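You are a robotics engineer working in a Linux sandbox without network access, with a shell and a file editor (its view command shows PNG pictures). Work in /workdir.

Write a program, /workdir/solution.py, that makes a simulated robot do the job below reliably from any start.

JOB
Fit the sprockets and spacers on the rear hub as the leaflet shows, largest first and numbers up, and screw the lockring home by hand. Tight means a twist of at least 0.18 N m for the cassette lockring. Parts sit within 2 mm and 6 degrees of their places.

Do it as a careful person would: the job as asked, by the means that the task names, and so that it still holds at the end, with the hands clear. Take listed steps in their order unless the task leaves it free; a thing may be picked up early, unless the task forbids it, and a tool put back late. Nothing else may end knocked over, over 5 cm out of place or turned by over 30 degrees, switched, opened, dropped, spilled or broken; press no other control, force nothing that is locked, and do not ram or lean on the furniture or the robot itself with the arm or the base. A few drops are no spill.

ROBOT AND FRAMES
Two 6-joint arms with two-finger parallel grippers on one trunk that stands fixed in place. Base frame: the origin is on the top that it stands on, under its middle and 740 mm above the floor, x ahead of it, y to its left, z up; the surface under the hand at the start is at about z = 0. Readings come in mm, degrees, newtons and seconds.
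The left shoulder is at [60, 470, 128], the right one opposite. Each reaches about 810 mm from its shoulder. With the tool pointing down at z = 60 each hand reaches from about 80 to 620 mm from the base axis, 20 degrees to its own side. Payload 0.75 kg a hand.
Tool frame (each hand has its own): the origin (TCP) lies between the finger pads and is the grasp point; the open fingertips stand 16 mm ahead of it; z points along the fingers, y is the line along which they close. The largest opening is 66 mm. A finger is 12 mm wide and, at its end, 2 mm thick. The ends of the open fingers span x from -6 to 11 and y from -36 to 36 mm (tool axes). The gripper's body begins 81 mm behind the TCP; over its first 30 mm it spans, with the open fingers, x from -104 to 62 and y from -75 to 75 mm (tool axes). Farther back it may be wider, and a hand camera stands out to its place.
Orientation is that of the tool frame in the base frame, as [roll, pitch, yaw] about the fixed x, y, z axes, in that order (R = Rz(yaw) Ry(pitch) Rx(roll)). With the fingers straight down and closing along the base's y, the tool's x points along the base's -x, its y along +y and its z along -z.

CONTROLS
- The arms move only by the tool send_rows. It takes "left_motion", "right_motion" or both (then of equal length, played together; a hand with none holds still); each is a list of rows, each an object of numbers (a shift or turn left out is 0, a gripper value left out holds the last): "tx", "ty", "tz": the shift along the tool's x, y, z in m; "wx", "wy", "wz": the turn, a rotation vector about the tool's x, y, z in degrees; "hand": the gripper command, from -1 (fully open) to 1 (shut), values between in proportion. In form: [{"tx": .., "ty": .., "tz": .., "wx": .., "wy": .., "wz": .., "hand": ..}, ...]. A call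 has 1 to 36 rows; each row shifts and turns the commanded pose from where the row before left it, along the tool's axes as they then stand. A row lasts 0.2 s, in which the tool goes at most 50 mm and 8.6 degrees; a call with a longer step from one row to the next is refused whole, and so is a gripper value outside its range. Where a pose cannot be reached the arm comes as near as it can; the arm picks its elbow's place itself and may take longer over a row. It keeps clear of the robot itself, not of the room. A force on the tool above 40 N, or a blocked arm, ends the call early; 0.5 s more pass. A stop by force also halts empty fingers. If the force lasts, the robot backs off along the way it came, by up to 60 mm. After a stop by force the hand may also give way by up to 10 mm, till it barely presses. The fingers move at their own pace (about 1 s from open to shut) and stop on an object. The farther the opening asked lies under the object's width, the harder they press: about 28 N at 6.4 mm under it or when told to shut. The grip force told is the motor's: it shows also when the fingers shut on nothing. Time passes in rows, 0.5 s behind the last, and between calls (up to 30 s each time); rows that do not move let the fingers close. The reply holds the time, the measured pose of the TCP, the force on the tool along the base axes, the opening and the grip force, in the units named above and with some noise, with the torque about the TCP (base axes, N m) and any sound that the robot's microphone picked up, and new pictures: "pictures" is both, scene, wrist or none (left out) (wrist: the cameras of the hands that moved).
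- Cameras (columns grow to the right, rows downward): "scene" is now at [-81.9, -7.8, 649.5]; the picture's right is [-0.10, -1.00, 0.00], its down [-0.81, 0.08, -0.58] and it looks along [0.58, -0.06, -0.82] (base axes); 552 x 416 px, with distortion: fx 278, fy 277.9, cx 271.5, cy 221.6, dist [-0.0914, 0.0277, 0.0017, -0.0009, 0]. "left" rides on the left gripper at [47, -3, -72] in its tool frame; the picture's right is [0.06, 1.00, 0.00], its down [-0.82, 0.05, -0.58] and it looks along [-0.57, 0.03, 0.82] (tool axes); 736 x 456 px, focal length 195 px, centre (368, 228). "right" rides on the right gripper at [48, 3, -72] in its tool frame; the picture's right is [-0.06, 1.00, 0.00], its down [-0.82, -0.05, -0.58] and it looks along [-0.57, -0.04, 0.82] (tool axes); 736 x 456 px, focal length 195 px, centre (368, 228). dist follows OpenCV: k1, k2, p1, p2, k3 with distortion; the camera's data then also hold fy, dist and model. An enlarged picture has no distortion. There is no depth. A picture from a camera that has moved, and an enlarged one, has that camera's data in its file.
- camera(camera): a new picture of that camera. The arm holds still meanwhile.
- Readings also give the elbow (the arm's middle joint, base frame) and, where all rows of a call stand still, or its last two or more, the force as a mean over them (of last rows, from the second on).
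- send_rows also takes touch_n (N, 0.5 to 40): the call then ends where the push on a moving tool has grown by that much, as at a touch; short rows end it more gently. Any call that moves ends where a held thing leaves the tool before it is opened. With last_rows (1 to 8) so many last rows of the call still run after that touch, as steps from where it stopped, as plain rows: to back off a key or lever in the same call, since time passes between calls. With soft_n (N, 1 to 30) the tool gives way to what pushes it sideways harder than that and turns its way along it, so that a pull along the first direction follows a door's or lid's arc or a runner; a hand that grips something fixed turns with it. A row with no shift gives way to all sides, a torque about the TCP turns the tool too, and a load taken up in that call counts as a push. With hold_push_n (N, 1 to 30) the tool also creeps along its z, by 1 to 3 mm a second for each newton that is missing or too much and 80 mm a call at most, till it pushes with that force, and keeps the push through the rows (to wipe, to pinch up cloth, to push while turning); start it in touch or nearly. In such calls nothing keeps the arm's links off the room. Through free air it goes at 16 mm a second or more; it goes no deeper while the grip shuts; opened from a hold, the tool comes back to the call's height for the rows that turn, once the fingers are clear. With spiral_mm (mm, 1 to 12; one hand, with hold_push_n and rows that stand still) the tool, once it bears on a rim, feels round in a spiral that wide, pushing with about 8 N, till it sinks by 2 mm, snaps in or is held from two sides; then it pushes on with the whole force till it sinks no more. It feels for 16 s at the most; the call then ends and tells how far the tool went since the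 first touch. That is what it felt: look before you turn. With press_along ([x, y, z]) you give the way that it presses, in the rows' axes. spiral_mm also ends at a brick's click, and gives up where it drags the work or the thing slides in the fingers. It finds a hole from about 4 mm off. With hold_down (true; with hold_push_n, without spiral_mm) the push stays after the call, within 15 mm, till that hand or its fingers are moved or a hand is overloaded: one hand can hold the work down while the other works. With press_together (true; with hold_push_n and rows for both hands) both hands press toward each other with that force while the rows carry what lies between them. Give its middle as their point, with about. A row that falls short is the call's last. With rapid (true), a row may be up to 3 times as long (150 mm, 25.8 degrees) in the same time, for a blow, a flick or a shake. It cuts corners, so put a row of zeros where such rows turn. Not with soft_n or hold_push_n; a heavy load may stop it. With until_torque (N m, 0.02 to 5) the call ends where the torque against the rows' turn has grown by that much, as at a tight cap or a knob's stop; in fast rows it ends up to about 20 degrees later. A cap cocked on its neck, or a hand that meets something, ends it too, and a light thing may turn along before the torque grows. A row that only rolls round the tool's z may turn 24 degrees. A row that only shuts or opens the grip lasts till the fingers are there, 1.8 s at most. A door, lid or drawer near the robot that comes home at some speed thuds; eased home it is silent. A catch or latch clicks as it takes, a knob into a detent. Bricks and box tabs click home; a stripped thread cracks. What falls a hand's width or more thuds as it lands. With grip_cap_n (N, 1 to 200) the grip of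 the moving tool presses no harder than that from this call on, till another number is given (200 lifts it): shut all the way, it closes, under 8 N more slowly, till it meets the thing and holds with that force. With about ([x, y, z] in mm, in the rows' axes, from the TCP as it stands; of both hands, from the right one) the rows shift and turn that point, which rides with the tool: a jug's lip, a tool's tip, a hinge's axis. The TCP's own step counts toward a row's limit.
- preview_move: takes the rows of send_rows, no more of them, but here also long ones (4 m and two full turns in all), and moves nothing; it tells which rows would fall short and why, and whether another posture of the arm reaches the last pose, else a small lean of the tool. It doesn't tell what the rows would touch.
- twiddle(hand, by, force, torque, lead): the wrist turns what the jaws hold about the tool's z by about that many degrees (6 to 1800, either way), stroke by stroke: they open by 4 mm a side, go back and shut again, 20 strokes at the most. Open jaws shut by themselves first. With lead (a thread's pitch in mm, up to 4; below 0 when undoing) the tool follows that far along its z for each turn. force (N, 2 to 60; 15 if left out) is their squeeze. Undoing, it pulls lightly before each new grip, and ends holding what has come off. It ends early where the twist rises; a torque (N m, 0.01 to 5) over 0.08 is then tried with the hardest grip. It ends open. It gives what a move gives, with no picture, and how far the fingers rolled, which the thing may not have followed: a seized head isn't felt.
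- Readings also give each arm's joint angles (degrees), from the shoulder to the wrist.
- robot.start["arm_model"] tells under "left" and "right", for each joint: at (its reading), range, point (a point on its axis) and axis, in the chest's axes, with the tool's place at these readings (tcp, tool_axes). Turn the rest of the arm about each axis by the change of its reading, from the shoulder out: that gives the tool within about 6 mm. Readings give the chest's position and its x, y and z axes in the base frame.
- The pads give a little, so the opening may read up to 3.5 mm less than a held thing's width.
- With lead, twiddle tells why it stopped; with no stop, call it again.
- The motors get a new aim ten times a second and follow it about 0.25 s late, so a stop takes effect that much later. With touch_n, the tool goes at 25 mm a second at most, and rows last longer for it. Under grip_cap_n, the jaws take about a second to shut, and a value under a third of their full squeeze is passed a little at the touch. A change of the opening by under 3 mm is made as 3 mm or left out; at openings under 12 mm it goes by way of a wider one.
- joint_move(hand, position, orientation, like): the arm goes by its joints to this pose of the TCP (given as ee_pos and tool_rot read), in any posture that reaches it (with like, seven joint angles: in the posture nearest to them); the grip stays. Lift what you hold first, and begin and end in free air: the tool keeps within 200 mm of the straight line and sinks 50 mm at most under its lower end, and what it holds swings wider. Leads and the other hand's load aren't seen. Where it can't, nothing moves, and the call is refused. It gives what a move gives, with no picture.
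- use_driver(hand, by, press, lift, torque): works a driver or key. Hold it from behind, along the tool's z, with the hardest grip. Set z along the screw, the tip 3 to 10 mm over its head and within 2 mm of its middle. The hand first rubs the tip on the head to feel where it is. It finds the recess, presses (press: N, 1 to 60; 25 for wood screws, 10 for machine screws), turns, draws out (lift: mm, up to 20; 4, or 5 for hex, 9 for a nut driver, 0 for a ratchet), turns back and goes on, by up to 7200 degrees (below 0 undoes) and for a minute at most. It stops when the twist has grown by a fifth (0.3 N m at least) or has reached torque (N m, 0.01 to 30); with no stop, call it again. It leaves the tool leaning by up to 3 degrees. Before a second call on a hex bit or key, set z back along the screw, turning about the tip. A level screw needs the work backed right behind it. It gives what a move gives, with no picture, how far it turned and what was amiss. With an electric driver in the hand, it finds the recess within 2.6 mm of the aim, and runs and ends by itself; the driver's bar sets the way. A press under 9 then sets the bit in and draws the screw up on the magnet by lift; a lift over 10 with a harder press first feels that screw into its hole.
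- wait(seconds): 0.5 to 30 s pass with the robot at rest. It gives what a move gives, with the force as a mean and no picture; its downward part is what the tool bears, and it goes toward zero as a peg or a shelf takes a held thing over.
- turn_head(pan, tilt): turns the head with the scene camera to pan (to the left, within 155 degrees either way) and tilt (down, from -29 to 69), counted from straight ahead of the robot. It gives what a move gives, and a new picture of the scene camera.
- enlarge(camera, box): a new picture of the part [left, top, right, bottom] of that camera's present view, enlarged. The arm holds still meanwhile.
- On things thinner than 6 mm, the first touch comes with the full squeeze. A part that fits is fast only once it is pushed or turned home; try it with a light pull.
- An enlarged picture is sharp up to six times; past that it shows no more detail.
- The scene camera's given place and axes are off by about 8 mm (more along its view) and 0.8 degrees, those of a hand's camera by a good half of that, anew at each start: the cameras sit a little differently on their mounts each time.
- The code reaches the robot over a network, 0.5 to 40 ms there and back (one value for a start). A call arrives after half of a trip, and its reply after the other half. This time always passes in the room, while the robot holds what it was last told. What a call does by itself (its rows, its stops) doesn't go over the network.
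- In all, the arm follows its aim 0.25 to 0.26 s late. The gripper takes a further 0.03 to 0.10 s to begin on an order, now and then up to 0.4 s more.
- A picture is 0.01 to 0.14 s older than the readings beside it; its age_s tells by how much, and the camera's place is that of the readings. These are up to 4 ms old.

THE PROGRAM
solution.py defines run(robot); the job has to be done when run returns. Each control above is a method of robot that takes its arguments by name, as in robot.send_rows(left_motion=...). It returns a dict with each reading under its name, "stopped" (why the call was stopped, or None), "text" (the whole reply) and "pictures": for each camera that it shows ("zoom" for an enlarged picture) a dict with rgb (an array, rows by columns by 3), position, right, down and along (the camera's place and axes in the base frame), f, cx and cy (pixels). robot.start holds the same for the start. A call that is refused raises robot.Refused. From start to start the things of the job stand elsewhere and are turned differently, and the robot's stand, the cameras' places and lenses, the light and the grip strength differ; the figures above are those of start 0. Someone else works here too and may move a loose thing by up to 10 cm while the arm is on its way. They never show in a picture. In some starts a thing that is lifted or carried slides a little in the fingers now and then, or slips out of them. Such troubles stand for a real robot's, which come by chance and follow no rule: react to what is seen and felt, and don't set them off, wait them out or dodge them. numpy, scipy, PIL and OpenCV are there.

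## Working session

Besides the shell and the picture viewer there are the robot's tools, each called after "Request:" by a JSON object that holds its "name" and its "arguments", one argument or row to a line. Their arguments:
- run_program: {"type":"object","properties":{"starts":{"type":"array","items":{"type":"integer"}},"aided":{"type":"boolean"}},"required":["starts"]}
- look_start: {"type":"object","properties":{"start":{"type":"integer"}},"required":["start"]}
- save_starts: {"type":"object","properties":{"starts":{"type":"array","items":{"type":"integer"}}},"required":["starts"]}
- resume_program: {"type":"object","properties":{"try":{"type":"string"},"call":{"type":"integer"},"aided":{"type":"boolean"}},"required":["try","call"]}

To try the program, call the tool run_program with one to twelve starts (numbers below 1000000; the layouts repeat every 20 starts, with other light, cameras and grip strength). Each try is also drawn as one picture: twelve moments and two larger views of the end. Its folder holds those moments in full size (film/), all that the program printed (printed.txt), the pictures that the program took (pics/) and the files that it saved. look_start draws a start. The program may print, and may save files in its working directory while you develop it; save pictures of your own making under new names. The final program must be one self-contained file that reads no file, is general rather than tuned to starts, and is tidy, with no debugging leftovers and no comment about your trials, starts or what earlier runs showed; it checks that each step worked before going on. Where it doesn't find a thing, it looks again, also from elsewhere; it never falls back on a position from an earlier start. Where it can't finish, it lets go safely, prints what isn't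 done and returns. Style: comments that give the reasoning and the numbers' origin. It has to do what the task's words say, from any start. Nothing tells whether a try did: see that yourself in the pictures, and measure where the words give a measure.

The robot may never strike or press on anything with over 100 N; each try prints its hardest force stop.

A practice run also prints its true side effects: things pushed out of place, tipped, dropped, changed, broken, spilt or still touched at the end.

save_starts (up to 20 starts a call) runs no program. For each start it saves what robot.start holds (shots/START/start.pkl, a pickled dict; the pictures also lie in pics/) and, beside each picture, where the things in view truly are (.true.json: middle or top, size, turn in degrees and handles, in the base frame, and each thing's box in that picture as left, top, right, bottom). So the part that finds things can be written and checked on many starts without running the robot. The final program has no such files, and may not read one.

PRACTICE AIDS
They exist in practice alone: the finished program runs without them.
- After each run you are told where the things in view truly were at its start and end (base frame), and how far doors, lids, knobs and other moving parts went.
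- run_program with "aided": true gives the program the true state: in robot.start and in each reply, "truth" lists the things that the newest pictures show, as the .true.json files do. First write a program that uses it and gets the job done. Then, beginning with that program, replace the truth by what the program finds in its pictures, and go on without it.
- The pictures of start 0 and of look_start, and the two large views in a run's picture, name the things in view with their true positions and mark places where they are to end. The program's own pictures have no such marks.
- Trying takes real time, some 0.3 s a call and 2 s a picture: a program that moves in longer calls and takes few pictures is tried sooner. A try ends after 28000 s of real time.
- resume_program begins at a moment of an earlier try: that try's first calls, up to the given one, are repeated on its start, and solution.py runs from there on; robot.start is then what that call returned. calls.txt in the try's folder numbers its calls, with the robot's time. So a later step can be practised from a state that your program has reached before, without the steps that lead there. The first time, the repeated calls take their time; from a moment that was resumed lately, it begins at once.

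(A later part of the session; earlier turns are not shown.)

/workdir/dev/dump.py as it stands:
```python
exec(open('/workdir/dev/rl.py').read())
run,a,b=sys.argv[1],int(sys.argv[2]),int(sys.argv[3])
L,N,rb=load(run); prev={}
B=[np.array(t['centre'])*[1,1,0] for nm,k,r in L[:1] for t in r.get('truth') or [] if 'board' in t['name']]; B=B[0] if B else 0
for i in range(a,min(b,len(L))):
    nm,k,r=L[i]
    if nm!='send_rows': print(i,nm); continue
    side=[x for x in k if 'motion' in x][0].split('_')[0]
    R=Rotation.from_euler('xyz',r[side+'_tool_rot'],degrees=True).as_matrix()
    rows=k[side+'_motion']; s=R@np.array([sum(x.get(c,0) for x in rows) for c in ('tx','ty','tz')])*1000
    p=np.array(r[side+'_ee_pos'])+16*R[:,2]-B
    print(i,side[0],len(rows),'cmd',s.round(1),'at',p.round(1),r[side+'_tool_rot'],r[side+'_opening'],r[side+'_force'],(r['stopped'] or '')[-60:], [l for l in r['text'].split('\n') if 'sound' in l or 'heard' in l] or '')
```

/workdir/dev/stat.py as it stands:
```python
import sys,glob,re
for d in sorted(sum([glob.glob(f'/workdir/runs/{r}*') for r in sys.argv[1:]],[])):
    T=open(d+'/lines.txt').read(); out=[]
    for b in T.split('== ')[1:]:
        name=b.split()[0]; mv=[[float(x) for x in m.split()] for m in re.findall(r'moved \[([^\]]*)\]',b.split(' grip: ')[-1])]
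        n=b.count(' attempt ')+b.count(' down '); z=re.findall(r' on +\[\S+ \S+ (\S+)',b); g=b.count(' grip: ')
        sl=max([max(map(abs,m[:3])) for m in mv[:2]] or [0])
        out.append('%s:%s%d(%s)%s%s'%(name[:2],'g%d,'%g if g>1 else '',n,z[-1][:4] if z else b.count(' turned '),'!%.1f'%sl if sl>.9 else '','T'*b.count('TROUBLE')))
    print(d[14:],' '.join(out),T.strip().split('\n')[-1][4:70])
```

Request:
{"name": "run_program", "arguments": {
  "starts": [24,26,35,23,25,28,33,36],
  "aided": true
}}

```text
start 24: the program ran to its end; ended at 790 s after 459 calls; force stops 0; side effects: none; picture: runs/046_start24/film.png
truly, at the start (base frame, mm): sprocket cluster middle [285.0, 195.0, 54.0], turned -90.0 degrees; spacer ring middle [160.0, 245.0, 50.0], turned -90.0 degrees; seventeen-tooth sprocket middle [300.0, -195.0, 49.0], turned -90.0 degrees; spacer ring middle [160.0, 177.0, 50.0], turned -90.0 degrees; fifteen-tooth sprocket middle [175.0, -95.0, 49.0], turned -90.0 degrees; spacer ring middle [160.0, 109.0, 50.0], turned -90.0 degrees; thirteen-tooth sprocket middle [295.0, -90.0, 49.0], turned -90.0 degrees; collared sprocket middle [175.0, -190.0, 51.0], turned -90.0 degrees; cassette lockring middle [158.0, 20.0, 37.0], turned -90.0 degrees; rear hub middle [270.0, 20.0, 92.0], turned -90.0 degrees; cassette leaflet middle [517.0, 79.0, 133.0], turned -85.0 degrees; cassette work board middle [240.0, 20.0, 26.0], turned -90.0 degrees
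truly, at the end (base frame, mm): sprocket cluster middle [270.0, 21.0, 128.0], turned -92.0 degrees; spacer ring middle [270.0, 20.0, 145.0], turned -116.0 degrees; seventeen-tooth sprocket middle [270.0, 21.0, 138.0], turned -90.0 degrees; spacer ring middle [270.0, 21.0, 140.0], turned -115.0 degrees; fifteen-tooth sprocket middle [270.0, 21.0, 143.0], turned -91.0 degrees; spacer ring middle [269.0, 21.0, 135.0], turned -114.0 degrees; thirteen-tooth sprocket middle [270.0, 21.0, 148.0], turned -92.0 degrees; collared sprocket middle [270.0, 21.0, 151.0], turned -92.0 degrees; cassette lockring middle [270.0, 21.0, 155.0], turned 94.0 degrees; rear hub middle [270.0, 21.0, 92.0], turned -91.0 degrees; cassette work board middle [240.0, 20.0, 26.0], turned -90.0 degrees; cassette leaflet middle [517.0, 79.0, 133.0], turned -85.0 degrees; spares tin middle [560.0, -465.0, 28.0], turned -96.0 degrees; abrasives box middle [560.0, 505.0, 35.0], turned -86.0 degrees
459 DONE

start 26: the program ran to its end; ended at 901 s after 516 calls; force stops 0; side effects: none; picture: runs/046_start26/film.png
truly, at the start (base frame, mm): sprocket cluster middle [385.0, 245.0, 54.0], turned -90.0 degrees; spacer ring middle [260.0, 295.0, 50.0], turned -90.0 degrees; seventeen-tooth sprocket middle [400.0, -145.0, 49.0], turned -90.0 degrees; spacer ring middle [260.0, 227.0, 50.0], turned -90.0 degrees; fifteen-tooth sprocket middle [275.0, -45.0, 49.0], turned -90.0 degrees; spacer ring middle [260.0, 159.0, 50.0], turned -90.0 degrees; thirteen-tooth sprocket middle [395.0, -40.0, 49.0], turned -90.0 degrees; collared sprocket middle [275.0, -140.0, 51.0], turned -90.0 degrees; cassette lockring middle [258.0, 70.0, 37.0], turned -90.0 degrees; rear hub middle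 [370.0, 70.0, 92.0], turned -90.0 degrees; cassette work board middle [340.0, 70.0, 26.0], turned -90.0 degrees; cassette leaflet middle [639.0, 178.0, 133.0], turned -91.0 degrees
truly, at the end (base frame, mm): sprocket cluster middle [370.0, 71.0, 128.0], turned -90.0 degrees; spacer ring middle [370.0, 71.0, 145.0], turned -102.0 degrees; seventeen-tooth sprocket middle [370.0, 71.0, 138.0], turned -91.0 degrees; spacer ring middle [370.0, 71.0, 140.0], turned -102.0 degrees; fifteen-tooth sprocket middle [370.0, 71.0, 143.0], turned -91.0 degrees; spacer ring middle [369.0, 71.0, 135.0], turned -101.0 degrees; thirteen-tooth sprocket middle [370.0, 71.0, 148.0], turned -92.0 degrees; collared sprocket middle [369.0, 71.0, 151.0], turned -91.0 degrees; cassette lockring middle [369.0, 71.0, 154.0], turned 106.0 degrees; rear hub middle [369.0, 71.0, 92.0], turned -90.0 degrees; cassette work board middle [340.0, 71.0, 26.0], turned -90.0 degrees; cassette leaflet middle [639.0, 178.0, 133.0], turned -91.0 degrees
516 DONE

start 35: the program ran to its end; ended at 868 s after 482 calls; force stops 0; side effects: none; picture: runs/046_start35/film.png
truly, at the start (base frame, mm): sprocket cluster middle [385.0, 195.0, 54.0], turned -90.0 degrees; spacer ring middle [260.0, 245.0, 50.0], turned -90.0 degrees; seventeen-tooth sprocket middle [400.0, -195.0, 49.0], turned -90.0 degrees; spacer ring middle [260.0, 177.0, 50.0], turned -90.0 degrees; fifteen-tooth sprocket middle [275.0, -95.0, 49.0], turned -90.0 degrees; spacer ring middle [260.0, 109.0, 50.0], turned -90.0 degrees; thirteen-tooth sprocket middle [395.0, -90.0, 49.0], turned -90.0 degrees; collared sprocket middle [275.0, -190.0, 51.0], turned -90.0 degrees; cassette lockring middle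 [258.0, 20.0, 37.0], turned -90.0 degrees; rear hub middle [370.0, 20.0, 92.0], turned -90.0 degrees; cassette work board middle [340.0, 20.0, 26.0], turned -90.0 degrees; cassette leaflet middle [658.0, -58.0, 133.0], turned -92.0 degrees
truly, at the end (base frame, mm): sprocket cluster middle [370.0, 21.0, 128.0], turned -91.0 degrees; spacer ring middle [369.0, 21.0, 145.0], turned -103.0 degrees; seventeen-tooth sprocket middle [370.0, 21.0, 138.0], turned -91.0 degrees; spacer ring middle [370.0, 21.0, 140.0], turned -103.0 degrees; fifteen-tooth sprocket middle [370.0, 21.0, 143.0], turned -92.0 degrees; spacer ring middle [369.0, 21.0, 135.0], turned -102.0 degrees; thirteen-tooth sprocket middle [370.0, 21.0, 148.0], turned -92.0 degrees; collared sprocket middle [369.0, 21.0, 151.0], turned -92.0 degrees; cassette lockring middle [370.0, 21.0, 155.0], turned 105.0 degrees; rear hub middle [370.0, 21.0, 92.0], turned -90.0 degrees; cassette work board middle [340.0, 20.0, 26.0], turned -90.0 degrees
482 DONE

start 23: the program ran to its end; ended at 1042 s after 582 calls; force stops 0; side effects: none; picture: runs/046_start23/film.png
truly, at the start (base frame, mm): sprocket cluster middle [285.0, 195.0, 54.0], turned -90.0 degrees; spacer ring middle [160.0, 245.0, 50.0], turned -90.0 degrees; seventeen-tooth sprocket middle [300.0, -195.0, 49.0], turned -90.0 degrees; spacer ring middle [160.0, 177.0, 50.0], turned -90.0 degrees; fifteen-tooth sprocket middle [175.0, -95.0, 49.0], turned -90.0 degrees; spacer ring middle [160.0, 109.0, 50.0], turned -90.0 degrees; thirteen-tooth sprocket middle [295.0, -90.0, 49.0], turned -90.0 degrees; collared sprocket middle [175.0, -190.0, 51.0], turned -90.0 degrees; cassette lockring middle [158.0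, 20.0, 37.0], turned -90.0 degrees; rear hub middle [270.0, 20.0, 92.0], turned -90.0 degrees; cassette leaflet middle [532.0, 59.0, 133.0], turned -91.0 degrees; cassette work board middle [240.0, 20.0, 26.0], turned -90.0 degrees
truly, at the end (base frame, mm): sprocket cluster middle [270.0, 22.0, 128.0], turned -92.0 degrees; spacer ring middle [270.0, 21.0, 145.0], turned -109.0 degrees; seventeen-tooth sprocket middle [270.0, 22.0, 138.0], turned -90.0 degrees; spacer ring middle [270.0, 22.0, 140.0], turned -110.0 degrees; fifteen-tooth sprocket middle [270.0, 22.0, 143.0], turned -91.0 degrees; spacer ring middle [270.0, 22.0, 135.0], turned -109.0 degrees; thirteen-tooth sprocket middle [270.0, 22.0, 148.0], turned -92.0 degrees; collared sprocket middle [270.0, 22.0, 151.0], turned -91.0 degrees; cassette lockring middle [270.0, 21.0, 154.0], turned 102.0 degrees; rear hub middle [270.0, 21.0, 92.0], turned -90.0 degrees; cassette work board middle [240.0, 21.0, 26.0], turned -90.0 degrees; cassette leaflet middle [532.0, 59.0, 133.0], turned -91.0 degrees; spares tin middle [560.0, -465.0, 28.0], turned -96.0 degrees; abrasives box middle [560.0, 505.0, 35.0], turned -86.0 degrees
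582 DONE

start 25: the program ran to its end; ended at 705 s after 413 calls; force stops 0; side effects: none; picture: runs/046_start25/film.png
truly, at the start (base frame, mm): sprocket cluster middle [285.0, 195.0, 54.0], turned -90.0 degrees; spacer ring middle [160.0, 245.0, 50.0], turned -90.0 degrees; seventeen-tooth sprocket middle [300.0, -195.0, 49.0], turned -90.0 degrees; spacer ring middle [160.0, 177.0, 50.0], turned -90.0 degrees; fifteen-tooth sprocket middle [175.0, -95.0, 49.0], turned -90.0 degrees; spacer ring middle [160.0, 109.0, 50.0], turned -90.0 degrees; thirteen-tooth sprocket middle [295.0, -90.0, 49.0], turned -90.0 degrees; collared sprocket middle [175.0, -190.0, 51.0], turned -90.0 degrees; cassette lockring middle [158.0, 20.0, 37.0], turned -90.0 degrees; rear hub middle [270.0, 20.0, 92.0], turned -90.0 degrees; cassette leaflet middle [502.0, 49.0, 133.0], turned -89.0 degrees; cassette work board middle [240.0, 20.0, 26.0], turned -90.0 degrees; spares tin middle [560.0, -465.0, 28.0], turned -96.0 degrees
truly, at the end (base frame, mm): sprocket cluster middle [270.0, 21.0, 128.0], turned -90.0 degrees; spacer ring middle [271.0, 21.0, 145.0], turned -113.0 degrees; seventeen-tooth sprocket middle [271.0, 21.0, 138.0], turned -90.0 degrees; spacer ring middle [271.0, 21.0, 140.0], turned -114.0 degrees; fifteen-tooth sprocket middle [271.0, 21.0, 143.0], turned -90.0 degrees; spacer ring middle [271.0, 21.0, 135.0], turned -113.0 degrees; thirteen-tooth sprocket middle [271.0, 21.0, 148.0], turned -91.0 degrees; collared sprocket middle [271.0, 21.0, 151.0], turned -91.0 degrees; cassette lockring middle [271.0, 21.0, 154.0], turned 96.0 degrees; rear hub middle [271.0, 21.0, 92.0], turned -90.0 degrees; cassette work board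 middle [240.0, 20.0, 26.0], turned -90.0 degrees; cassette leaflet middle [502.0, 49.0, 133.0], turned -89.0 degrees; spares tin middle [560.0, -465.0, 28.0], turned -96.0 degrees; abrasives box middle [560.0, 505.0, 35.0], turned -86.0 degrees
413 DONE

start 28: the program ran to its end; ended at 694 s after 393 calls; force stops 0; side effects: none; picture: runs/046_start28/film.png
truly, at the start (base frame, mm): sprocket cluster middle [285.0, 245.0, 54.0], turned -90.0 degrees; spacer ring middle [160.0, 295.0, 50.0], turned -90.0 degrees; seventeen-tooth sprocket middle [300.0, -145.0, 49.0], turned -90.0 degrees; spacer ring middle [160.0, 227.0, 50.0], turned -90.0 degrees; fifteen-tooth sprocket middle [175.0, -45.0, 49.0], turned -90.0 degrees; spacer ring middle [160.0, 159.0, 50.0], turned -90.0 degrees; thirteen-tooth sprocket middle [295.0, -40.0, 49.0], turned -90.0 degrees; collared sprocket middle [175.0, -140.0, 51.0], turned -90.0 degrees; cassette lockring middle [158.0, 70.0, 37.0], turned -90.0 degrees; rear hub middle [270.0, 70.0, 92.0], turned -90.0 degrees; cassette work board middle [240.0, 70.0, 26.0], turned -90.0 degrees; cassette leaflet middle [501.0, 50.0, 133.0], turned -88.0 degrees
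truly, at the end (base frame, mm): sprocket cluster middle [270.0, 71.0, 128.0], turned -90.0 degrees; spacer ring middle [269.0, 71.0, 145.0], turned -119.0 degrees; seventeen-tooth sprocket middle [269.0, 71.0, 138.0], turned -91.0 degrees; spacer ring middle [269.0, 71.0, 140.0], turned -111.0 degrees; fifteen-tooth sprocket middle [270.0, 71.0, 143.0], turned -91.0 degrees; spacer ring middle [270.0, 71.0, 135.0], turned -111.0 degrees; thirteen-tooth sprocket middle [270.0, 71.0, 148.0], turned -91.0 degrees; collared sprocket middle [269.0, 71.0, 151.0], turned -91.0 degrees; cassette lockring middle [270.0, 71.0, 155.0], turned 100.0 degrees; rear hub middle [270.0, 71.0, 92.0], turned -90.0 degrees; cassette work board middle [240.0, 70.0, 26.0], turned -90.0 degrees; cassette leaflet middle [501.0, 50.0, 133.0], turned -88.0 degrees; spares tin middle [560.0, -415.0, 28.0], turned -96.0 degrees; abrasives box middle [560.0, 555.0, 35.0], turned -86.0 degrees
393 DONE

start 33: the program ran to its end; ended at 749 s after 426 calls; force stops 0; side effects: none; picture: runs/046_start33/film.png
truly, at the start (base frame, mm): sprocket cluster middle [285.0, 195.0, 54.0], turned -90.0 degrees; spacer ring middle [160.0, 245.0, 50.0], turned -90.0 degrees; seventeen-tooth sprocket middle [300.0, -195.0, 49.0], turned -90.0 degrees; spacer ring middle [160.0, 177.0, 50.0], turned -90.0 degrees; fifteen-tooth sprocket middle [175.0, -95.0, 49.0], turned -90.0 degrees; spacer ring middle [160.0, 109.0, 50.0], turned -90.0 degrees; thirteen-tooth sprocket middle [295.0, -90.0, 49.0], turned -90.0 degrees; collared sprocket middle [175.0, -190.0, 51.0], turned -90.0 degrees; cassette lockring middle [158.0, 20.0, 37.0], turned -90.0 degrees; rear hub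 middle [270.0, 20.0, 92.0], turned -90.0 degrees; cassette work board middle [240.0, 20.0, 26.0], turned -90.0 degrees; cassette leaflet middle [517.0, -67.0, 133.0], turned -91.0 degrees
truly, at the end (base frame, mm): sprocket cluster middle [271.0, 21.0, 128.0], turned -90.0 degrees; spacer ring middle [271.0, 21.0, 145.0], turned -112.0 degrees; seventeen-tooth sprocket middle [271.0, 21.0, 138.0], turned -91.0 degrees; spacer ring middle [271.0, 21.0, 140.0], turned -113.0 degrees; fifteen-tooth sprocket middle [271.0, 21.0, 143.0], turned -92.0 degrees; spacer ring middle [271.0, 21.0, 135.0], turned -110.0 degrees; thirteen-tooth sprocket middle [271.0, 21.0, 148.0], turned -92.0 degrees; collared sprocket middle [271.0, 21.0, 151.0], turned -92.0 degrees; cassette lockring middle [271.0, 21.0, 155.0], turned 103.0 degrees; rear hub middle [271.0, 21.0, 92.0], turned -90.0 degrees; cassette work board middle [240.0, 20.0, 26.0], turned -90.0 degrees; cassette leaflet middle [517.0, -67.0, 133.0], turned -91.0 degrees; spares tin middle [560.0, -465.0, 28.0], turned -96.0 degrees; abrasives box middle [560.0, 505.0, 35.0], turned -86.0 degrees
426 DONE

start 36: the program ran to its end; ended at 1297 s after 677 calls; force stops 0; side effects: none; picture: runs/046_start36/film.png
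truly, at the start (base frame, mm): sprocket cluster middle [385.0, 195.0, 54.0], turned -90.0 degrees; spacer ring middle [260.0, 245.0, 50.0], turned -90.0 degrees; seventeen-tooth sprocket middle [400.0, -195.0, 49.0], turned -90.0 degrees; spacer ring middle [260.0, 177.0, 50.0], turned -90.0 degrees; fifteen-tooth sprocket middle [275.0, -95.0, 49.0], turned -90.0 degrees; spacer ring middle [260.0, 109.0, 50.0], turned -90.0 degrees; thirteen-tooth sprocket middle [395.0, -90.0, 49.0], turned -90.0 degrees; collared sprocket middle [275.0, -190.0, 51.0], turned -90.0 degrees; cassette lockring middle [258.0, 20.0, 37.0], turned -90.0 degrees; rear hub middle [370.0, 20.0, 92.0], turned -90.0 degrees; cassette work board middle [340.0, 20.0, 26.0], turned -90.0 degrees; cassette leaflet middle [609.0, 47.0, 133.0], turned -85.0 degrees
truly, at the end (base frame, mm): sprocket cluster middle [370.0, 21.0, 128.0], turned -91.0 degrees; spacer ring middle [370.0, 21.0, 145.0], turned -103.0 degrees; seventeen-tooth sprocket middle [370.0, 21.0, 138.0], turned -91.0 degrees; spacer ring middle [370.0, 21.0, 140.0], turned -105.0 degrees; fifteen-tooth sprocket middle [370.0, 21.0, 143.0], turned -91.0 degrees; spacer ring middle [370.0, 21.0, 135.0], turned -102.0 degrees; thirteen-tooth sprocket middle [370.0, 21.0, 148.0], turned -92.0 degrees; collared sprocket middle [370.0, 21.0, 151.0], turned -92.0 degrees; cassette lockring middle [370.0, 21.0, 154.0], turned -13.0 degrees; rear hub middle [370.0, 21.0, 92.0], turned -91.0 degrees; cassette work board middle [340.0, 20.0, 26.0], turned -90.0 degrees; cassette leaflet middle [609.0, 47.0, 133.0], turned -85.0 degrees
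677 DONE
```

```bash
cd /workdir && python3 dev/stat.py 046 | cut -c1-170; for r in runs/046*; do echo "== $r"; grep -A400 -E '==  ?lockring' $r/lines.txt | grep -E ' tight | stop  | turned |lockring TRUE|TROUBLE' | awk '{ if ($2=="tight") {gsub(/\]/,"",$6); printf "%s ", $6}; if ($2=="stop") printf "\n   stop%s ", $3; if ($2=="turned") printf "T%s ", $3; if ($3=="lockring") printf "%s ", $8; if ($2=="TROUBLE") printf "\n   %s\n", $0 }'; echo; done; grep -h TROUBLE runs/046*/lines.txt | cut -c5- | sort | uniq -c
```

```text
046_start23 sp:1(-4.2) fi:1(-3.4) 17:1(-4.7) se:1(-6.5) 15:1(-6.6) th:1(-3.6) 13:2(-2.1) co:g3,6(-2.5)TT lo:1(11)TT DONE
046_start24 sp:1(-4.2) fi:1(-6.7) 17:1(-5.9) se:1(-8.4) 15:1(-6.8) th:1(-2.8) 13:1(-5.0) co:g4,1(-1.7)TTT lo:1(11)!3.9 DONE
046_start25 sp:1(-5.9)!1.4 fi:1(-6.4) 17:1(-6.3) se:1(-6.0) 15:1(-7.2) th:1(-2.8) 13:1(-3.5) co:1(-3.0) lo:1(11) DONE
046_start26 sp:g2,2(-6.0) fi:1(-6.4) 17:1(-3.0) se:1(-8.7) 15:1(-3.3)!5.0 th:1(-4.4) 13:1(-2.9) co:g2,1(-2.6)T lo:1(11)TTT DONE
046_start28 sp:1(-5.5) fi:1(-7.4) 17:1(-2.7)!2.5 se:1(-7.2) 15:1(-6.7) th:1(-4.1) 13:1(-3.3) co:1(-2.8) lo:1(11) DONE
046_start33 sp:1(-4.9) fi:1(-7.8) 17:1(-5.2) se:1(-8.0) 15:1(-6.5) th:1(-3.6) 13:1(-2.5) co:1(-1.9) lo:1(11)T DONE
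046_start35 sp:1(-6.5) fi:1(-6.3) 17:1(-4.1) se:1(-5.5)!1.4 15:1(-7.0)!7.5 th:1(-4.2) 13:1(-3.0) co:1(-2.6) lo:1(11)T DONE
046_start36 sp:g2,2(-5.9)T fi:1(-7.5) 17:g2,1(-6.1)TTTTTT se:1(-8.0) 15:1(-6.5) th:1(-3.9) 13:1(-2.3)!1.6 co:1(-2.5) lo:1(11)T DONE
== runs/046_start23
y0 T-159 y252 T-159 y92 T-159 y-67 T-160 y134 T-160 y-26 T-160 y174 T-160 y14 T-159 y215 
   stop-8 0.19 
   505 TROUBLE the hand was stopped while tightening
y212 
   stop-4 0.16 0.17 0.21 0.27 0.22 T-15 y203 
   stop-2 
   542 TROUBLE the hand was stopped while tightening
y201 
   stop-2 0.16 0.22 0.28 0.33 T-9 y195 
   stop-3 0.23 0.33 0.35 0.34 T-15 y192 
== runs/046_start24
y0 T-159 y248 T-160 y88 T-160 y-72 T-160 y128 T-160 y-32 T-159 y169 T-160 y9 
   stop-134 0.22 0.02 0.1 0.1 0.09 0.13 0.16 T-155 y213 
   stop-10 0.22 0.2 0.24 0.24 T-16 y197 
   stop-2 0.22 0.29 0.32 T-3 y193 
   stop-2 0.25 0.41 0.44 0.53 T-13 y184 
== runs/046_start25
y0 T-160 y249 T-159 y90 T-160 y-69 T-159 y131 T-160 y-29 T-160 y171 T-160 y11 T-158 y213 
   stop-9 0.19 0.24 0.28 0.29 T-14 y199 
   stop-3 0.29 0.34 0.41 T-4 y193 
   stop-3 0.25 0.44 0.51 0.54 T-13 y186 
== runs/046_start26
y0 T-160 y259 T-160 y100 T-160 y-59 T-160 y140 T-160 y-20 T-160 y180 T-160 y20 
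   stop-159 0.15 T-156 y223 
   stop-6 0.17 0.22 0.28 0.25 T-13 y211 
   stop-3 0.17 
   450 TROUBLE the hand was stopped while tightening
y211 
   stop-2 
   466 TROUBLE the hand was stopped while tightening
y211 
   stop-3 
   480 TROUBLE the hand was stopped while tightening
y211 
   stop-3 0.22 0.3 0.35 T-4 y204 
   stop-3 0.23 0.38 0.39 0.46 T-14 y196 
== runs/046_start28
y0 T-160 y251 T-160 y91 T-160 y-68 T-160 y132 T-159 y-27 T-159 y173 T-159 y14 T-159 y215 
   stop-9 0.16 0.2 0.28 0.3 0.34 T-18 y199 
   stop-2 0.29 0.3 0.4 T-3 y196 
   stop-3 0.25 0.42 0.46 0.51 T-13 y190 
== runs/046_start33
y0 T-159 y250 T-160 y90 T-159 y-69 T-160 y131 T-160 y-28 T-160 y173 
   347 TROUBLE the fingers have missed the lockring
y168 T-159 y8 
   stop-158 0.24 T-156 y211 
   stop-3 0.17 0.23 0.22 0.25 T-10 y204 
   stop-2 0.3 0.35 0.41 T-4 y196 
   stop-3 0.21 0.38 0.45 0.26 0.39 T-18 y193 
== runs/046_start35
y0 
   284 TROUBLE the lockring cannot be brought back
y-1 y-8 T-160 y253 T-160 y93 T-160 y-67 T-160 y134 T-160 y-25 T-160 y175 T-159 y16 
   stop-159 0.18 T-156 y219 
   stop-3 0.33 0.2 0.22 0.24 T-9 y211 
   stop-5 0.29 0.29 0.35 T-7 y203 
   stop-3 0.19 0.35 0.4 0.44 T-14 y195 
== runs/046_start36
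y-9 y-1 y257 T-160 y157 
   543 TROUBLE the fingers have missed the lockring
y157 T-159 y-2 T-159 y199 T-160 y39 T-160 y239 T-159 y79 T-160 y-81 T-159 y121 
   stop-24 0.22 0.32 0.29 T-27 y94 
   stop-4 0.25 0.3 0.38 T-5 y89 
   stop-2 0.28 0.47 0.49 0.56 T-13 y77 
      1 TROUBLE the 17-tooth sprocket cannot be brought back
      1 TROUBLE the collared sprocket does not go on
      5 TROUBLE the collared sprocket sits badly in the fingers
      3 TROUBLE the fingers are not holding the 17-tooth sprocket
      2 TROUBLE the fingers have missed the lockring
      5 TROUBLE the hand was stopped while tightening
      1 TROUBLE the lockring cannot be brought back
      1 TROUBLE the right arm was stopped: stopped in row 24 (right hand): the held thing left the tool; the commanded pose is now the measured one
      1 TROUBLE the right arm was stopped: stopped in row 3 (right hand): the held thing left the tool; the commanded pose is now the measured one
      1 TROUBLE the sprocket cluster has slid down in the fingers
```

```bash
cd /workdir && python3 dev/dump.py 046_start26 444 452 | cut -c1-260; python3 dev/dump.py 046_start26 462 467 | cut -c1-260;  python3 dev/dump.py 046_start23 501 506 | cut -c1-260; sed -n '/^33[5-9]\|^34[0-9]\|^35[0-3]/p' runs/046_start33/lines.txt | cut -c1-140; python3 dev/dump.py 046_start33 338 350 | cut -c1-200
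```

```text
444 l 5 cmd [-0.  0.  0.] at [ 34.8   7.4 156.2] [176.9, 1.8, -158.0] 37.6 [-5.0, 6.0, -0.7]  
445 l 3 cmd [ 0.5 -0.7  1.4] at [ 34.8   7.4 156.2] [176.8, 1.8, -157.8] 37.6 [-6.1, 7.7, -1.6]  
446 l 3 cmd [ 0.1 -0.1  0.7] at [ 34.8   7.3 156.3] [176.7, 1.8, -157.6] 37.6 [-5.5, 6.5, -3.1]  
447 l 3 cmd [0.4 0.5 3.5] at [ 34.7   7.3 156.4] [176.4, 1.7, -157.3] 37.6 [-5.6, 7.9, -5.5]  
448 l 3 cmd [-0.5  0.6 10.3] at [ 34.7   8.6 157.4] [176.0, 1.7, -156.7] 37.6 [-4.1, 5.3, -10.6]  
449 l 7 cmd [ 0. -0. -0.] at [ 34.8   8.1 157.9] [176.2, 1.3, -158.8] 37.6 [-5.7, 7.3, -11.3]  
450 l 7 cmd [ 0. -0. -0.] at [ 34.6   6.7 163.6] [176.5, 1.2, -163.8] 0.0 [0.4, -2.4, 1.4] ng left the tool; the commanded pose is now the measured one 
451 l 7 cmd [0. 0. 0.] at [ 34.9   6.9 163.6] [176.5, 1.3, -163.8] 45.2 [1.1, -0.8, 1.1]  
462 l 3 cmd [ 0.5 -0.6  0.6] at [ 35.2   7.9 157.5] [176.7, 1.9, -157.8] 37.4 [-4.6, 6.9, -0.7]  
463 l 3 cmd [0.4 0.2 1.2] at [ 35.2   7.9 157.6] [176.7, 1.9, -157.6] 37.4 [-6.0, 8.4, -0.9]  
464 l 3 cmd [ 0.1 -0.   1.3] at [ 35.1   7.7 157.8] [176.3, 1.6, -157.3] 37.4 [-6.3, 10.0, -2.2]  
465 l 3 cmd [-1.8 -0.1 12.6] at [ 35.2   7.8 157.7] [176.2, 1.8, -157.2] 37.4 [1.9, -1.9, -5.0]  
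466 l 7 cmd [ 0. -0. -0.] at [ 34.8   7.1 164. ] [176.3, 1.8, -160.4] 0.0 [3.3, -5.5, 2.8] ng left the tool; the commanded pose is now the measured one 
501 l 3 cmd [ 0.3 -0.6  3.1] at [ 31.8  -3.7 153.8] [-179.6, 2.6, -167.5] 37.6 [-2.5, 6.5, -3.8]  
502 l 3 cmd [-0.   0.1  3.3] at [ 31.7  -3.6 153.9] [-180.0, 2.5, -167.1] 37.6 [-4.3, 9.6, -5.9]  
503 l 3 cmd [0.4 0.7 7.3] at [ 31.6  -3.4 154.2] [179.9, 2.5, -166.9] 37.6 [-0.6, 2.4, -7.9]  
504 l 7 cmd [ 0. -0.  0.] at [ 31.3  -3.3 155.9] [179.8, 2.4, -169.0] 37.6 [-1.7, 4.1, -14.1]  
505 l 7 cmd [ 0. -0.  0.] at [ 31.5  -4.2 160.9] [179.9, 2.5, -173.7] 0.0 [0.1, -0.9, -0.7] ng left the tool; the commanded pose is now the measured one 
335   turned  -160 [ 1.2 -3.6  6.7] [0.0, 0.04, 0.04] 37.7
339 --  lockring TRUE (31 1 155 y173 t0)
340  hub      [31.16 1.17 153.00 | -0.0 0.0 0.1] sh 0.47
340  ring     [30.91 0.98 148.76 | -0.1 0.3 0.0] sh 0.81
347   grip  [ 33.52   2.21 164.25] 0.0
347 TROUBLE the fingers have missed the lockring
349 --  lockring TRUE (31 0 155 y168 t0)
351  hub      [31.42 -0.09 153.00 | -0.0 0.0 0.0] sh 0.37
351  SEATED   [31.07 0.03 148.47 | 0.1 1.1 0.0] sh 0.82 147
338 l 3 cmd [ 0.3 -0.6  5.3] at [ 26.9  -2.2 163.3] [179.1, 1.7, 30.8] 49.6 [-2.5, 5.6, -3.3]  
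339 l 10 cmd [-0.1  0.1 -0. ] at [ 27.2  -2.3 165.6] [-178.5, -1.1, -169.7] 49.6 [-2.6, 6.2, -2.7]  
340 enlarge
341 l 3 cmd [-0.1  0.5  0.1] at [ 26.1  -2.6 166.1] [-178.5, -1.4, -169.7] 49.6 [0.0, 0.0, 0.3]  
342 l 5 cmd [ 0.3 -0.2 -3.2] at [ 27.2  -4.4 161. ] [-178.0, -1.3, -170.3] 49.6 [3.0, -7.3, 2.9]  
343 l 3 cmd [-0.4  0.9  0.8] at [ 27.2  -4.5 157. ] [-178.0, -1.3, -170.2] 49.6 [5.4, -11.1, 2.9]  
344 l 3 cmd [ 0.2 -0.3  4.4] at [ 26.2  -2.9 157.3] [-178.4, -1.5, -169.8] 49.6 [-0.1, 0.2, -2.9]  
345 l 3 cmd [ 0.6 -0.2  1.2] at [ 25.8  -2.7 159.1] [-178.4, -1.6, -169.9] 49.6 [-0.6, 0.5, -3.4]  
346 l 3 cmd [ 1.2 -0.9 -0.2] at [ 27.3  -4.  162. ] [-177.9, -1.3, -170.0] 49.6 [-2.4, 3.1, -4.5]  
347 l 7 cmd [0. 0. 0.] at [ 29.3  -2.1 164.6] [-177.9, -1.3, -169.9] 0.0 [-2.3, 5.8, -2.9] ng left the tool; the commanded pose is now the measured one 
348 l 7 cmd [0. 0. 0.] at [ 29.9  -2.8 164.7] [-177.7, -1.2, -169.9] 45.2 [0.4, -3.5, 1.9]  
349 l 6 cmd [ 0.9 -1.6 21.3] at [ 29.3  -3.1 187. ] [-177.8, -1.4, -170.1] 45.2 [-4.7, 9.7, -4.4]  
```

```bash
cd /workdir && awk '/== +17/,/== +second/' runs/046_start36/lines.txt | grep -v ' hub ' | cut -c1-170; awk '/== +lockring/,/ down /' runs/046_start35/lines.txt | cut -c1-170
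```

```text
112 ==  17-tooth sprocket TRUE (60 -215 49 y0 t0)
115  located  [60.53 -215.05 48.37 | 0.0 0.2 -0.0] sh 0.95
122  held     [59.05 -215.75 49.22 | 0.9 0.9 2.4] sh 0.91 moved [-1.48 -0.7   1.22  0.87  0.9   2.42] 65.1
122    grip: depth -0.2 tilt 1.2 65.1
125  held     [57.47 -217.41 189.48 | 1.1 1.1 2.2] sh 0.80 moved [ 0.25  0.06 -0.16  0.17  0.    0.02] 65.1
127 TROUBLE the right arm was stopped: stopped in row 3 (right hand): the held thing left the tool; the commanded pose is now the measured one
131   wedged still? 0.09
131 --  17-tooth sprocket TRUE (-34 -113 48 y-87 t151)
133  SEATED   [30.43 -0.20 151.69 | 0.3 0.6 0.3] sh 0.08 137
133  anyhow   [30.07 -2.41 166.27 | 12.6 22.4 9.6] sh 0.17 TRUE (-34 -113 48 y-87 t151)
136  SEATED   [30.67 0.12 150.92 | -0.2 -0.3 0.1] sh 0.05 137
136  anyhow   [25.70 -1.51 167.45 | -1.9 16.2 88.6] sh 0.15 TRUE (-34 -113 48 y-87 t151)
138    change [ -34. -115.] 321
138    change [  41. -220.] 88
138    change [-19. -67.] 77
138    change [ -49. -163.] 72
142  anyhow   [-34.26 -113.15 47.46 | -2.2 28.9 -86.6] sh 0.87 TRUE (-34 -113 48 y-87 t151)
142   stray grip right [-3.09 25.88 16.94 | 0.0 147.0 0.0] heading 15 merit 0.9
146  anyhow   [-34.42 -113.17 47.64 | -2.2 29.0 -86.6] sh 0.92 TRUE (-34 -113 48 y-87 t151)
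150   taken 0.0 [0.5 0.4 2.4] [0.44 -0.39 0.90 | -0.1 0.1 0.1]
151 TROUBLE the fingers are not holding the 17-tooth sprocket
154 --  17-tooth sprocket TRUE (-25 -103 43 y-82 t160)
157    change [ -28. -106.] 302
157    change [ -76. -121.] 135
157    change [-13. -58.] 113
157    change [   8. -142.] 99
161  anyhow   [-24.86 -103.50 42.36 | -5.3 18.9 -81.7] sh 0.84 TRUE (-25 -103 43 y-82 t160)
161   stray grip right [-6.33 -25.88 14.74 | 0.0 162.0 180.0] heading 15 merit 1.0
164  anyhow   [-24.95 -103.57 42.41 | -5.5 19.1 -81.7] sh 0.93 TRUE (-25 -103 43 y-82 t160)
167   taken 0.0 [3.9 2.2 6. ] [0.19 -0.10 0.65 | -0.1 0.2 -0.2]
168 TROUBLE the fingers are not holding the 17-tooth sprocket
171 --  17-tooth sprocket TRUE (-20 -111 42 y-81 t161)
173    change [ -25. -112.] 360
173    change [ -76. -118.] 202
173    change [-10. -64.] 120
173    change [ -40. -160.] 111
177  anyhow   [-19.81 -111.26 41.94 | -0.7 18.8 -80.9] sh 0.82 TRUE (-20 -111 42 y-81 t161)
177   stray grip right [-6.33 -25.88 14.74 | 0.0 162.0 180.0] heading 0 merit 1.0
180  anyhow   [-19.80 -111.37 41.69 | -0.9 18.8 -80.9] sh 0.91 TRUE (-20 -111 42 y-81 t161)
187   taken 18.1 [-3.  -3.6  0.4] [-0.07 -0.05 -0.06 | -0.1 -0.1 -0.0]
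189  held     [-13.94 -111.59 61.74 | -0.0 20.7 -79.4] sh 0.94 moved [-0.25 -1.03 -0.29 -1.42  1.47  1.78] 17.9
192 TROUBLE the right arm was stopped: stopped in row 24 (right hand): the held thing left the tool; the commanded pose is now the measured one
194 --  17-tooth sprocket TRUE (38 -210 47 y-2 t154)
198  located  [61.07 -217.91 48.09 | 0.0 0.0 -8.3] sh 0.09
198  anyhow   [38.95 -210.23 46.16 | -5.1 -25.7 -0.9] sh 0.89 TRUE (38 -210 47 y-2 t154)
198   stray grip right [-3.09 -25.88 16.94 | 0.0 147.0 0.0] heading 165 merit 0.9
202  anyhow   [38.53 -210.12 46.01 | -5.0 -25.7 -0.9] sh 0.94 TRUE (38 -210 47 y-2 t154)
205   taken 0.0 [-3.2 -1.9  1.1] [0.45 -0.12 0.02 | 0.1 0.1 -0.1]
206 TROUBLE the fingers are not holding the 17-tooth sprocket
209 --  17-tooth sprocket TRUE (36 -203 46 y-7 t155)
211    change [  32. -208.] 255
211    change [ -64. -115.] 229
211    change [  17. -160.] 108
211    change [  -4. -244.] 78
215  anyhow   [36.89 -202.72 45.33 | -13.5 -22.1 37.4] sh 0.75 TRUE (36 -203 46 y-7 t155)
215   stray grip right [-8.62 -25.88 13.34 | 0.0 147.0 180.0] heading 150 merit 0.9
219  anyhow   [36.76 -202.62 45.53 | -12.8 -21.7 -4.8] sh 0.97 TRUE (36 -203 46 y-7 t155)
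224   taken 17.6 [1.  1.1 5. ] [-0.07 -0.52 0.30 | -0.1 0.1 -0.1]
226  held     [29.49 -198.68 64.94 | -13.2 -22.2 -0.1] sh 0.95 moved [ 2.84 -1.47 -0.81  0.03 -1.01  4.39] 17.6
226 TROUBLE the 17-tooth sprocket cannot be brought back
227  held     [29.74 -198.47 65.71 | -13.1 -22.4 -0.1] sh 0.94 moved [ 0.52  0.09  0.66 -0.03 -1.27  4.34] 17.6
227   free: the 17-tooth sprocket cannot be brought back
228  held     [29.85 -198.28 66.26 | -13.0 -22.5 -0.1] sh 0.93 moved [ 0.3   0.09  0.49  0.02 -1.23  4.37] 17.6
228   free: the 17-tooth sprocket cannot be brought back
232 --  17-tooth sprocket TRUE (31 -197 44 y-3 t158)
235    change [  26. -202.] 276
235    change [ -64. -115.] 230
235    change [  29. -151.] 110
235    change [   2. -247.] 88
239  anyhow   [30.98 -197.79 43.55 | -13.1 -19.1 126.3] sh 0.76 TRUE (31 -197 44 y-3 t158)
239   stray grip right [-6.33 -25.88 14.74 | 0.0 162.0 180.0] heading 150 merit 0.9
243  anyhow   [31.33 -197.69 44.14 | -12.2 -18.3 -0.7] sh 0.94 TRUE (31 -197 44 y-3 t158)
246   taken 18.1 [1.1 2.  4.6] [-0.54 -0.32 0.36 | -0.0 0.3 0.1]
248  held     [23.62 -193.78 64.37 | -13.1 -19.0 6.2] sh 0.93 moved [ 1.23 -1.09 -0.09 -0.65 -0.68  6.74] 18.1
252  held     [61.14 -214.47 79.23 | -0.1 -0.5 0.1] sh 0.93 moved [-0.14  0.18 -0.25 -0.07 -0.26 -0.03] 18.1
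254   press  [-1.25 -0.91 -1.27 | -0.1 -7.7 -0.1] [-2.8  0.  -4.   7. ] [1.8 1.4 5.3]
255   press  [-0.65 -0.91 -1.29 | -0.0 -7.5 -0.3] [ 1.05  0.61 -4.    7.  ] [-6.2 -4.7  1.7]
256   press  [1.20 -0.82 -1.86 | -0.2 -6.5 -0.5] [ 2.29  1.22 -4.    6.  ] [-6.  -4.9  2.1]
257   press  [1.29 -0.65 -2.18 | -0.0 -5.0 -0.2] [ 3.09  1.72 -4.    4.5 ] [-8.1 -7.1  1.8]
258   press  [1.40 -0.45 -2.88 | -0.4 -3.4 -0.3] [ 3.89  2.03 -4.    3.  ] [-8.3 -7.3  2.2]
259   press  [1.42 -0.51 -2.90 | -0.0 -0.6 -0.1] [ 1.   -0.45 -7.    0.  ] [ 0.7 -1.8  9.1]
259   put back [1.42 -0.51 -2.90 | -0.0 -0.6 -0.1]
261 --  17-tooth sprocket TRUE (61 -214 49 y0 t180)
266  located  [61.47 -214.10 48.65 | 0.0 0.1 0.4] sh 0.96
272  held     [58.91 -215.70 48.41 | 0.7 0.1 2.1] sh 0.88 moved [-2.57 -1.58  0.41  0.68  0.05  1.73] 64.8
272    grip: depth -1.1 tilt 0.5 64.8
275  held     [56.46 -216.90 189.53 | 0.6 0.2 2.1] sh 0.79 moved [-0.01  0.32 -0.2   0.08 -0.07 -0.09] 64.8
277   attempt 
279  held     [28.54 0.23 161.49 | 2.1 -6.8 -0.2] sh 0.71 moved [-0.04  0.29  0.06 -0.52 -0.   -0.02] 64.8
280   press  [-1.73 -0.16 -0.30 | -0.2 -7.3 0.2] [-2.8  0.  -4.   7. ] [-1.7 -0.2  8.3]
281   press  [-1.40 0.09 -0.23 | -0.5 -7.0 0.4] [ 1.53  0.   -4.    7.  ] [ -8.8 -13.8   4.6]
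282   press  [0.98 0.72 -6.19 | 0.0 -5.8 0.3] [ 3.53  0.   -4.    6.  ] [ -6.2 -10.1  -1.4]
283   press  [1.08 0.65 -6.38 | 0.1 -0.1 0.0] [ 0.98  0.72 -7.    0.  ] [-1.8 -2.4 -0.2]
284  held     [31.25 0.85 146.85 | -0.4 0.5 -0.0] sh 0.62 moved [ 0.03 -0.21  0.23 -0.57  0.51 -0.01] 64.7
284   on [1.03 0.44 -6.15 | -0.3 0.6 -0.0]
288   wedged still? 0.15
288 --  17-tooth sprocket TRUE (30 1 138 y1 t180)
290  SEATED   [31.00 0.54 137.09 | 0.2 -0.2 1.4] sh 0.61 137
293 ==  second spacer TRUE (-80 225 50 y0 t0) (-80 157 50 y0 t0) (31 1 135 y-10 t0)
259 ==  lockring TRUE (-82 0 37 y0 t0)
262  located  [-78.00 4.00 30.00 | 0.0 0.0 0.0] sh 0.00
262  anyhow   [-79.62 -14.14 32.28 | 3.7 -11.0 0.1] sh 0.04 TRUE (-90 -62 37 y-2 t0)
265    change [-88. -61.] 144
265    change [-118.  -79.] 51
265    change [-118.  -43.] 38
265    change [-88. -97.] 38
269  anyhow   [-89.58 -60.14 29.97 | 7.4 -3.2 -4.8] sh 0.75 TRUE (-90 -62 37 y-2 t0)
269   stray grip right [2.78 0.00 24.41 | 0.0 177.0 0.0] heading 225 merit 0.9
272  anyhow   [-91.53 -62.51 28.21 | -0.4 4.3 3.2] sh 0.53 TRUE (-90 -62 37 y-2 t0)
272   stray grip right [2.78 0.00 24.41 | 0.0 177.0 0.0] heading 345 merit 1.0
277  anyhow   [-90.18 -62.17 29.99 | 0.4 0.5 3.8] sh 0.87 TRUE (-90 -62 37 y-2 t0)
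282   taken 37.8 [-2.4 -5.6  0.7] [0.68 -0.23 1.36 | 0.3 0.2 -0.0]
284  held     [-89.65 -63.49 53.10 | -0.7 -0.2 3.8] sh 0.81 moved [-0.05 -0.48  0.19 -0.84 -0.75 -0.  ] 37.8
284 TROUBLE the lockring cannot be brought back
285  held     [-89.54 -63.09 53.92 | -0.7 -0.2 3.8] sh 0.81 moved [ 0.13  0.39  0.82 -0.67 -1.09 -0.  ] 37.8
285   free: the lockring cannot be brought back
286  held     [-89.16 -62.79 54.31 | -0.7 -0.2 3.8] sh 0.82 moved [ 0.38  0.27  0.4  -0.74 -1.11 -0.  ] 37.8
286   free: the lockring cannot be brought back
290 --  lockring TRUE (-89 -61 37 y-1 t0)
293    change [-85. -61.] 129
293    change [-115.  -79.] 55
293    change [-97. -28.] 44
293    change [-85. -97.] 37
297  anyhow   [-88.51 -62.04 26.13 | -7.4 1.0 6.4] sh 0.68 TRUE (-89 -61 37 y-1 t0)
297   stray grip left [-3.81 0.00 24.07 | 0.0 177.0 180.0] heading 75 merit 0.9
301  anyhow   [-88.66 -60.27 29.80 | 0.3 0.1 6.3] sh 0.87 TRUE (-89 -61 37 y-1 t0)
301   stray grip left [-3.81 0.00 24.07 | 0.0 177.0 180.0] heading 330 merit 1.0
305  anyhow   [-89.13 -60.12 28.61 | 0.3 3.1 6.5] sh 0.52 TRUE (-89 -61 37 y-1 t0)
312   taken 37.6 [-1.1  6.9  0.1] [-0.46 -0.42 -0.44 | 0.0 -0.2 0.0]
314  held     [-88.74 -58.41 48.19 | 1.3 0.2 6.5] sh 0.85 moved [ 0.67  0.94  1.42  0.12 -3.12  0.  ] 37.6
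319   put back [1.68 -0.92 0.58 | -0.2 -0.4 0.2]
321 --  lockring TRUE (-82 -2 37 y-8 t0)
326  located  [-81.75 -2.05 29.65 | -0.1 0.2 -0.0] sh 0.88
331  held     [-81.72 -1.77 29.97 | 0.0 -0.4 -0.0] sh 0.83 moved [ 0.03  0.28 -0.03  0.01 -0.39 -0.  ] 37.4
331    grip: depth 0.2 tilt 0.2 37.4
334  held     [-82.90 -0.60 172.89 | 0.1 -0.3 -0.1] sh 0.87 moved [-0.05  0.39  0.17  0.18 -0.14  0.  ] 37.4
337  held     [30.62 1.56 158.40 | -0.3 0.2 60.9] sh 0.90 moved [-0.05  0.2  -0.2   0.12  0.19  0.  ] 37.4
343   down  [0.71 -0.39 -1.91 | -0.2 -0.3 -0.1] [  7.3 -12.    7.2]
```

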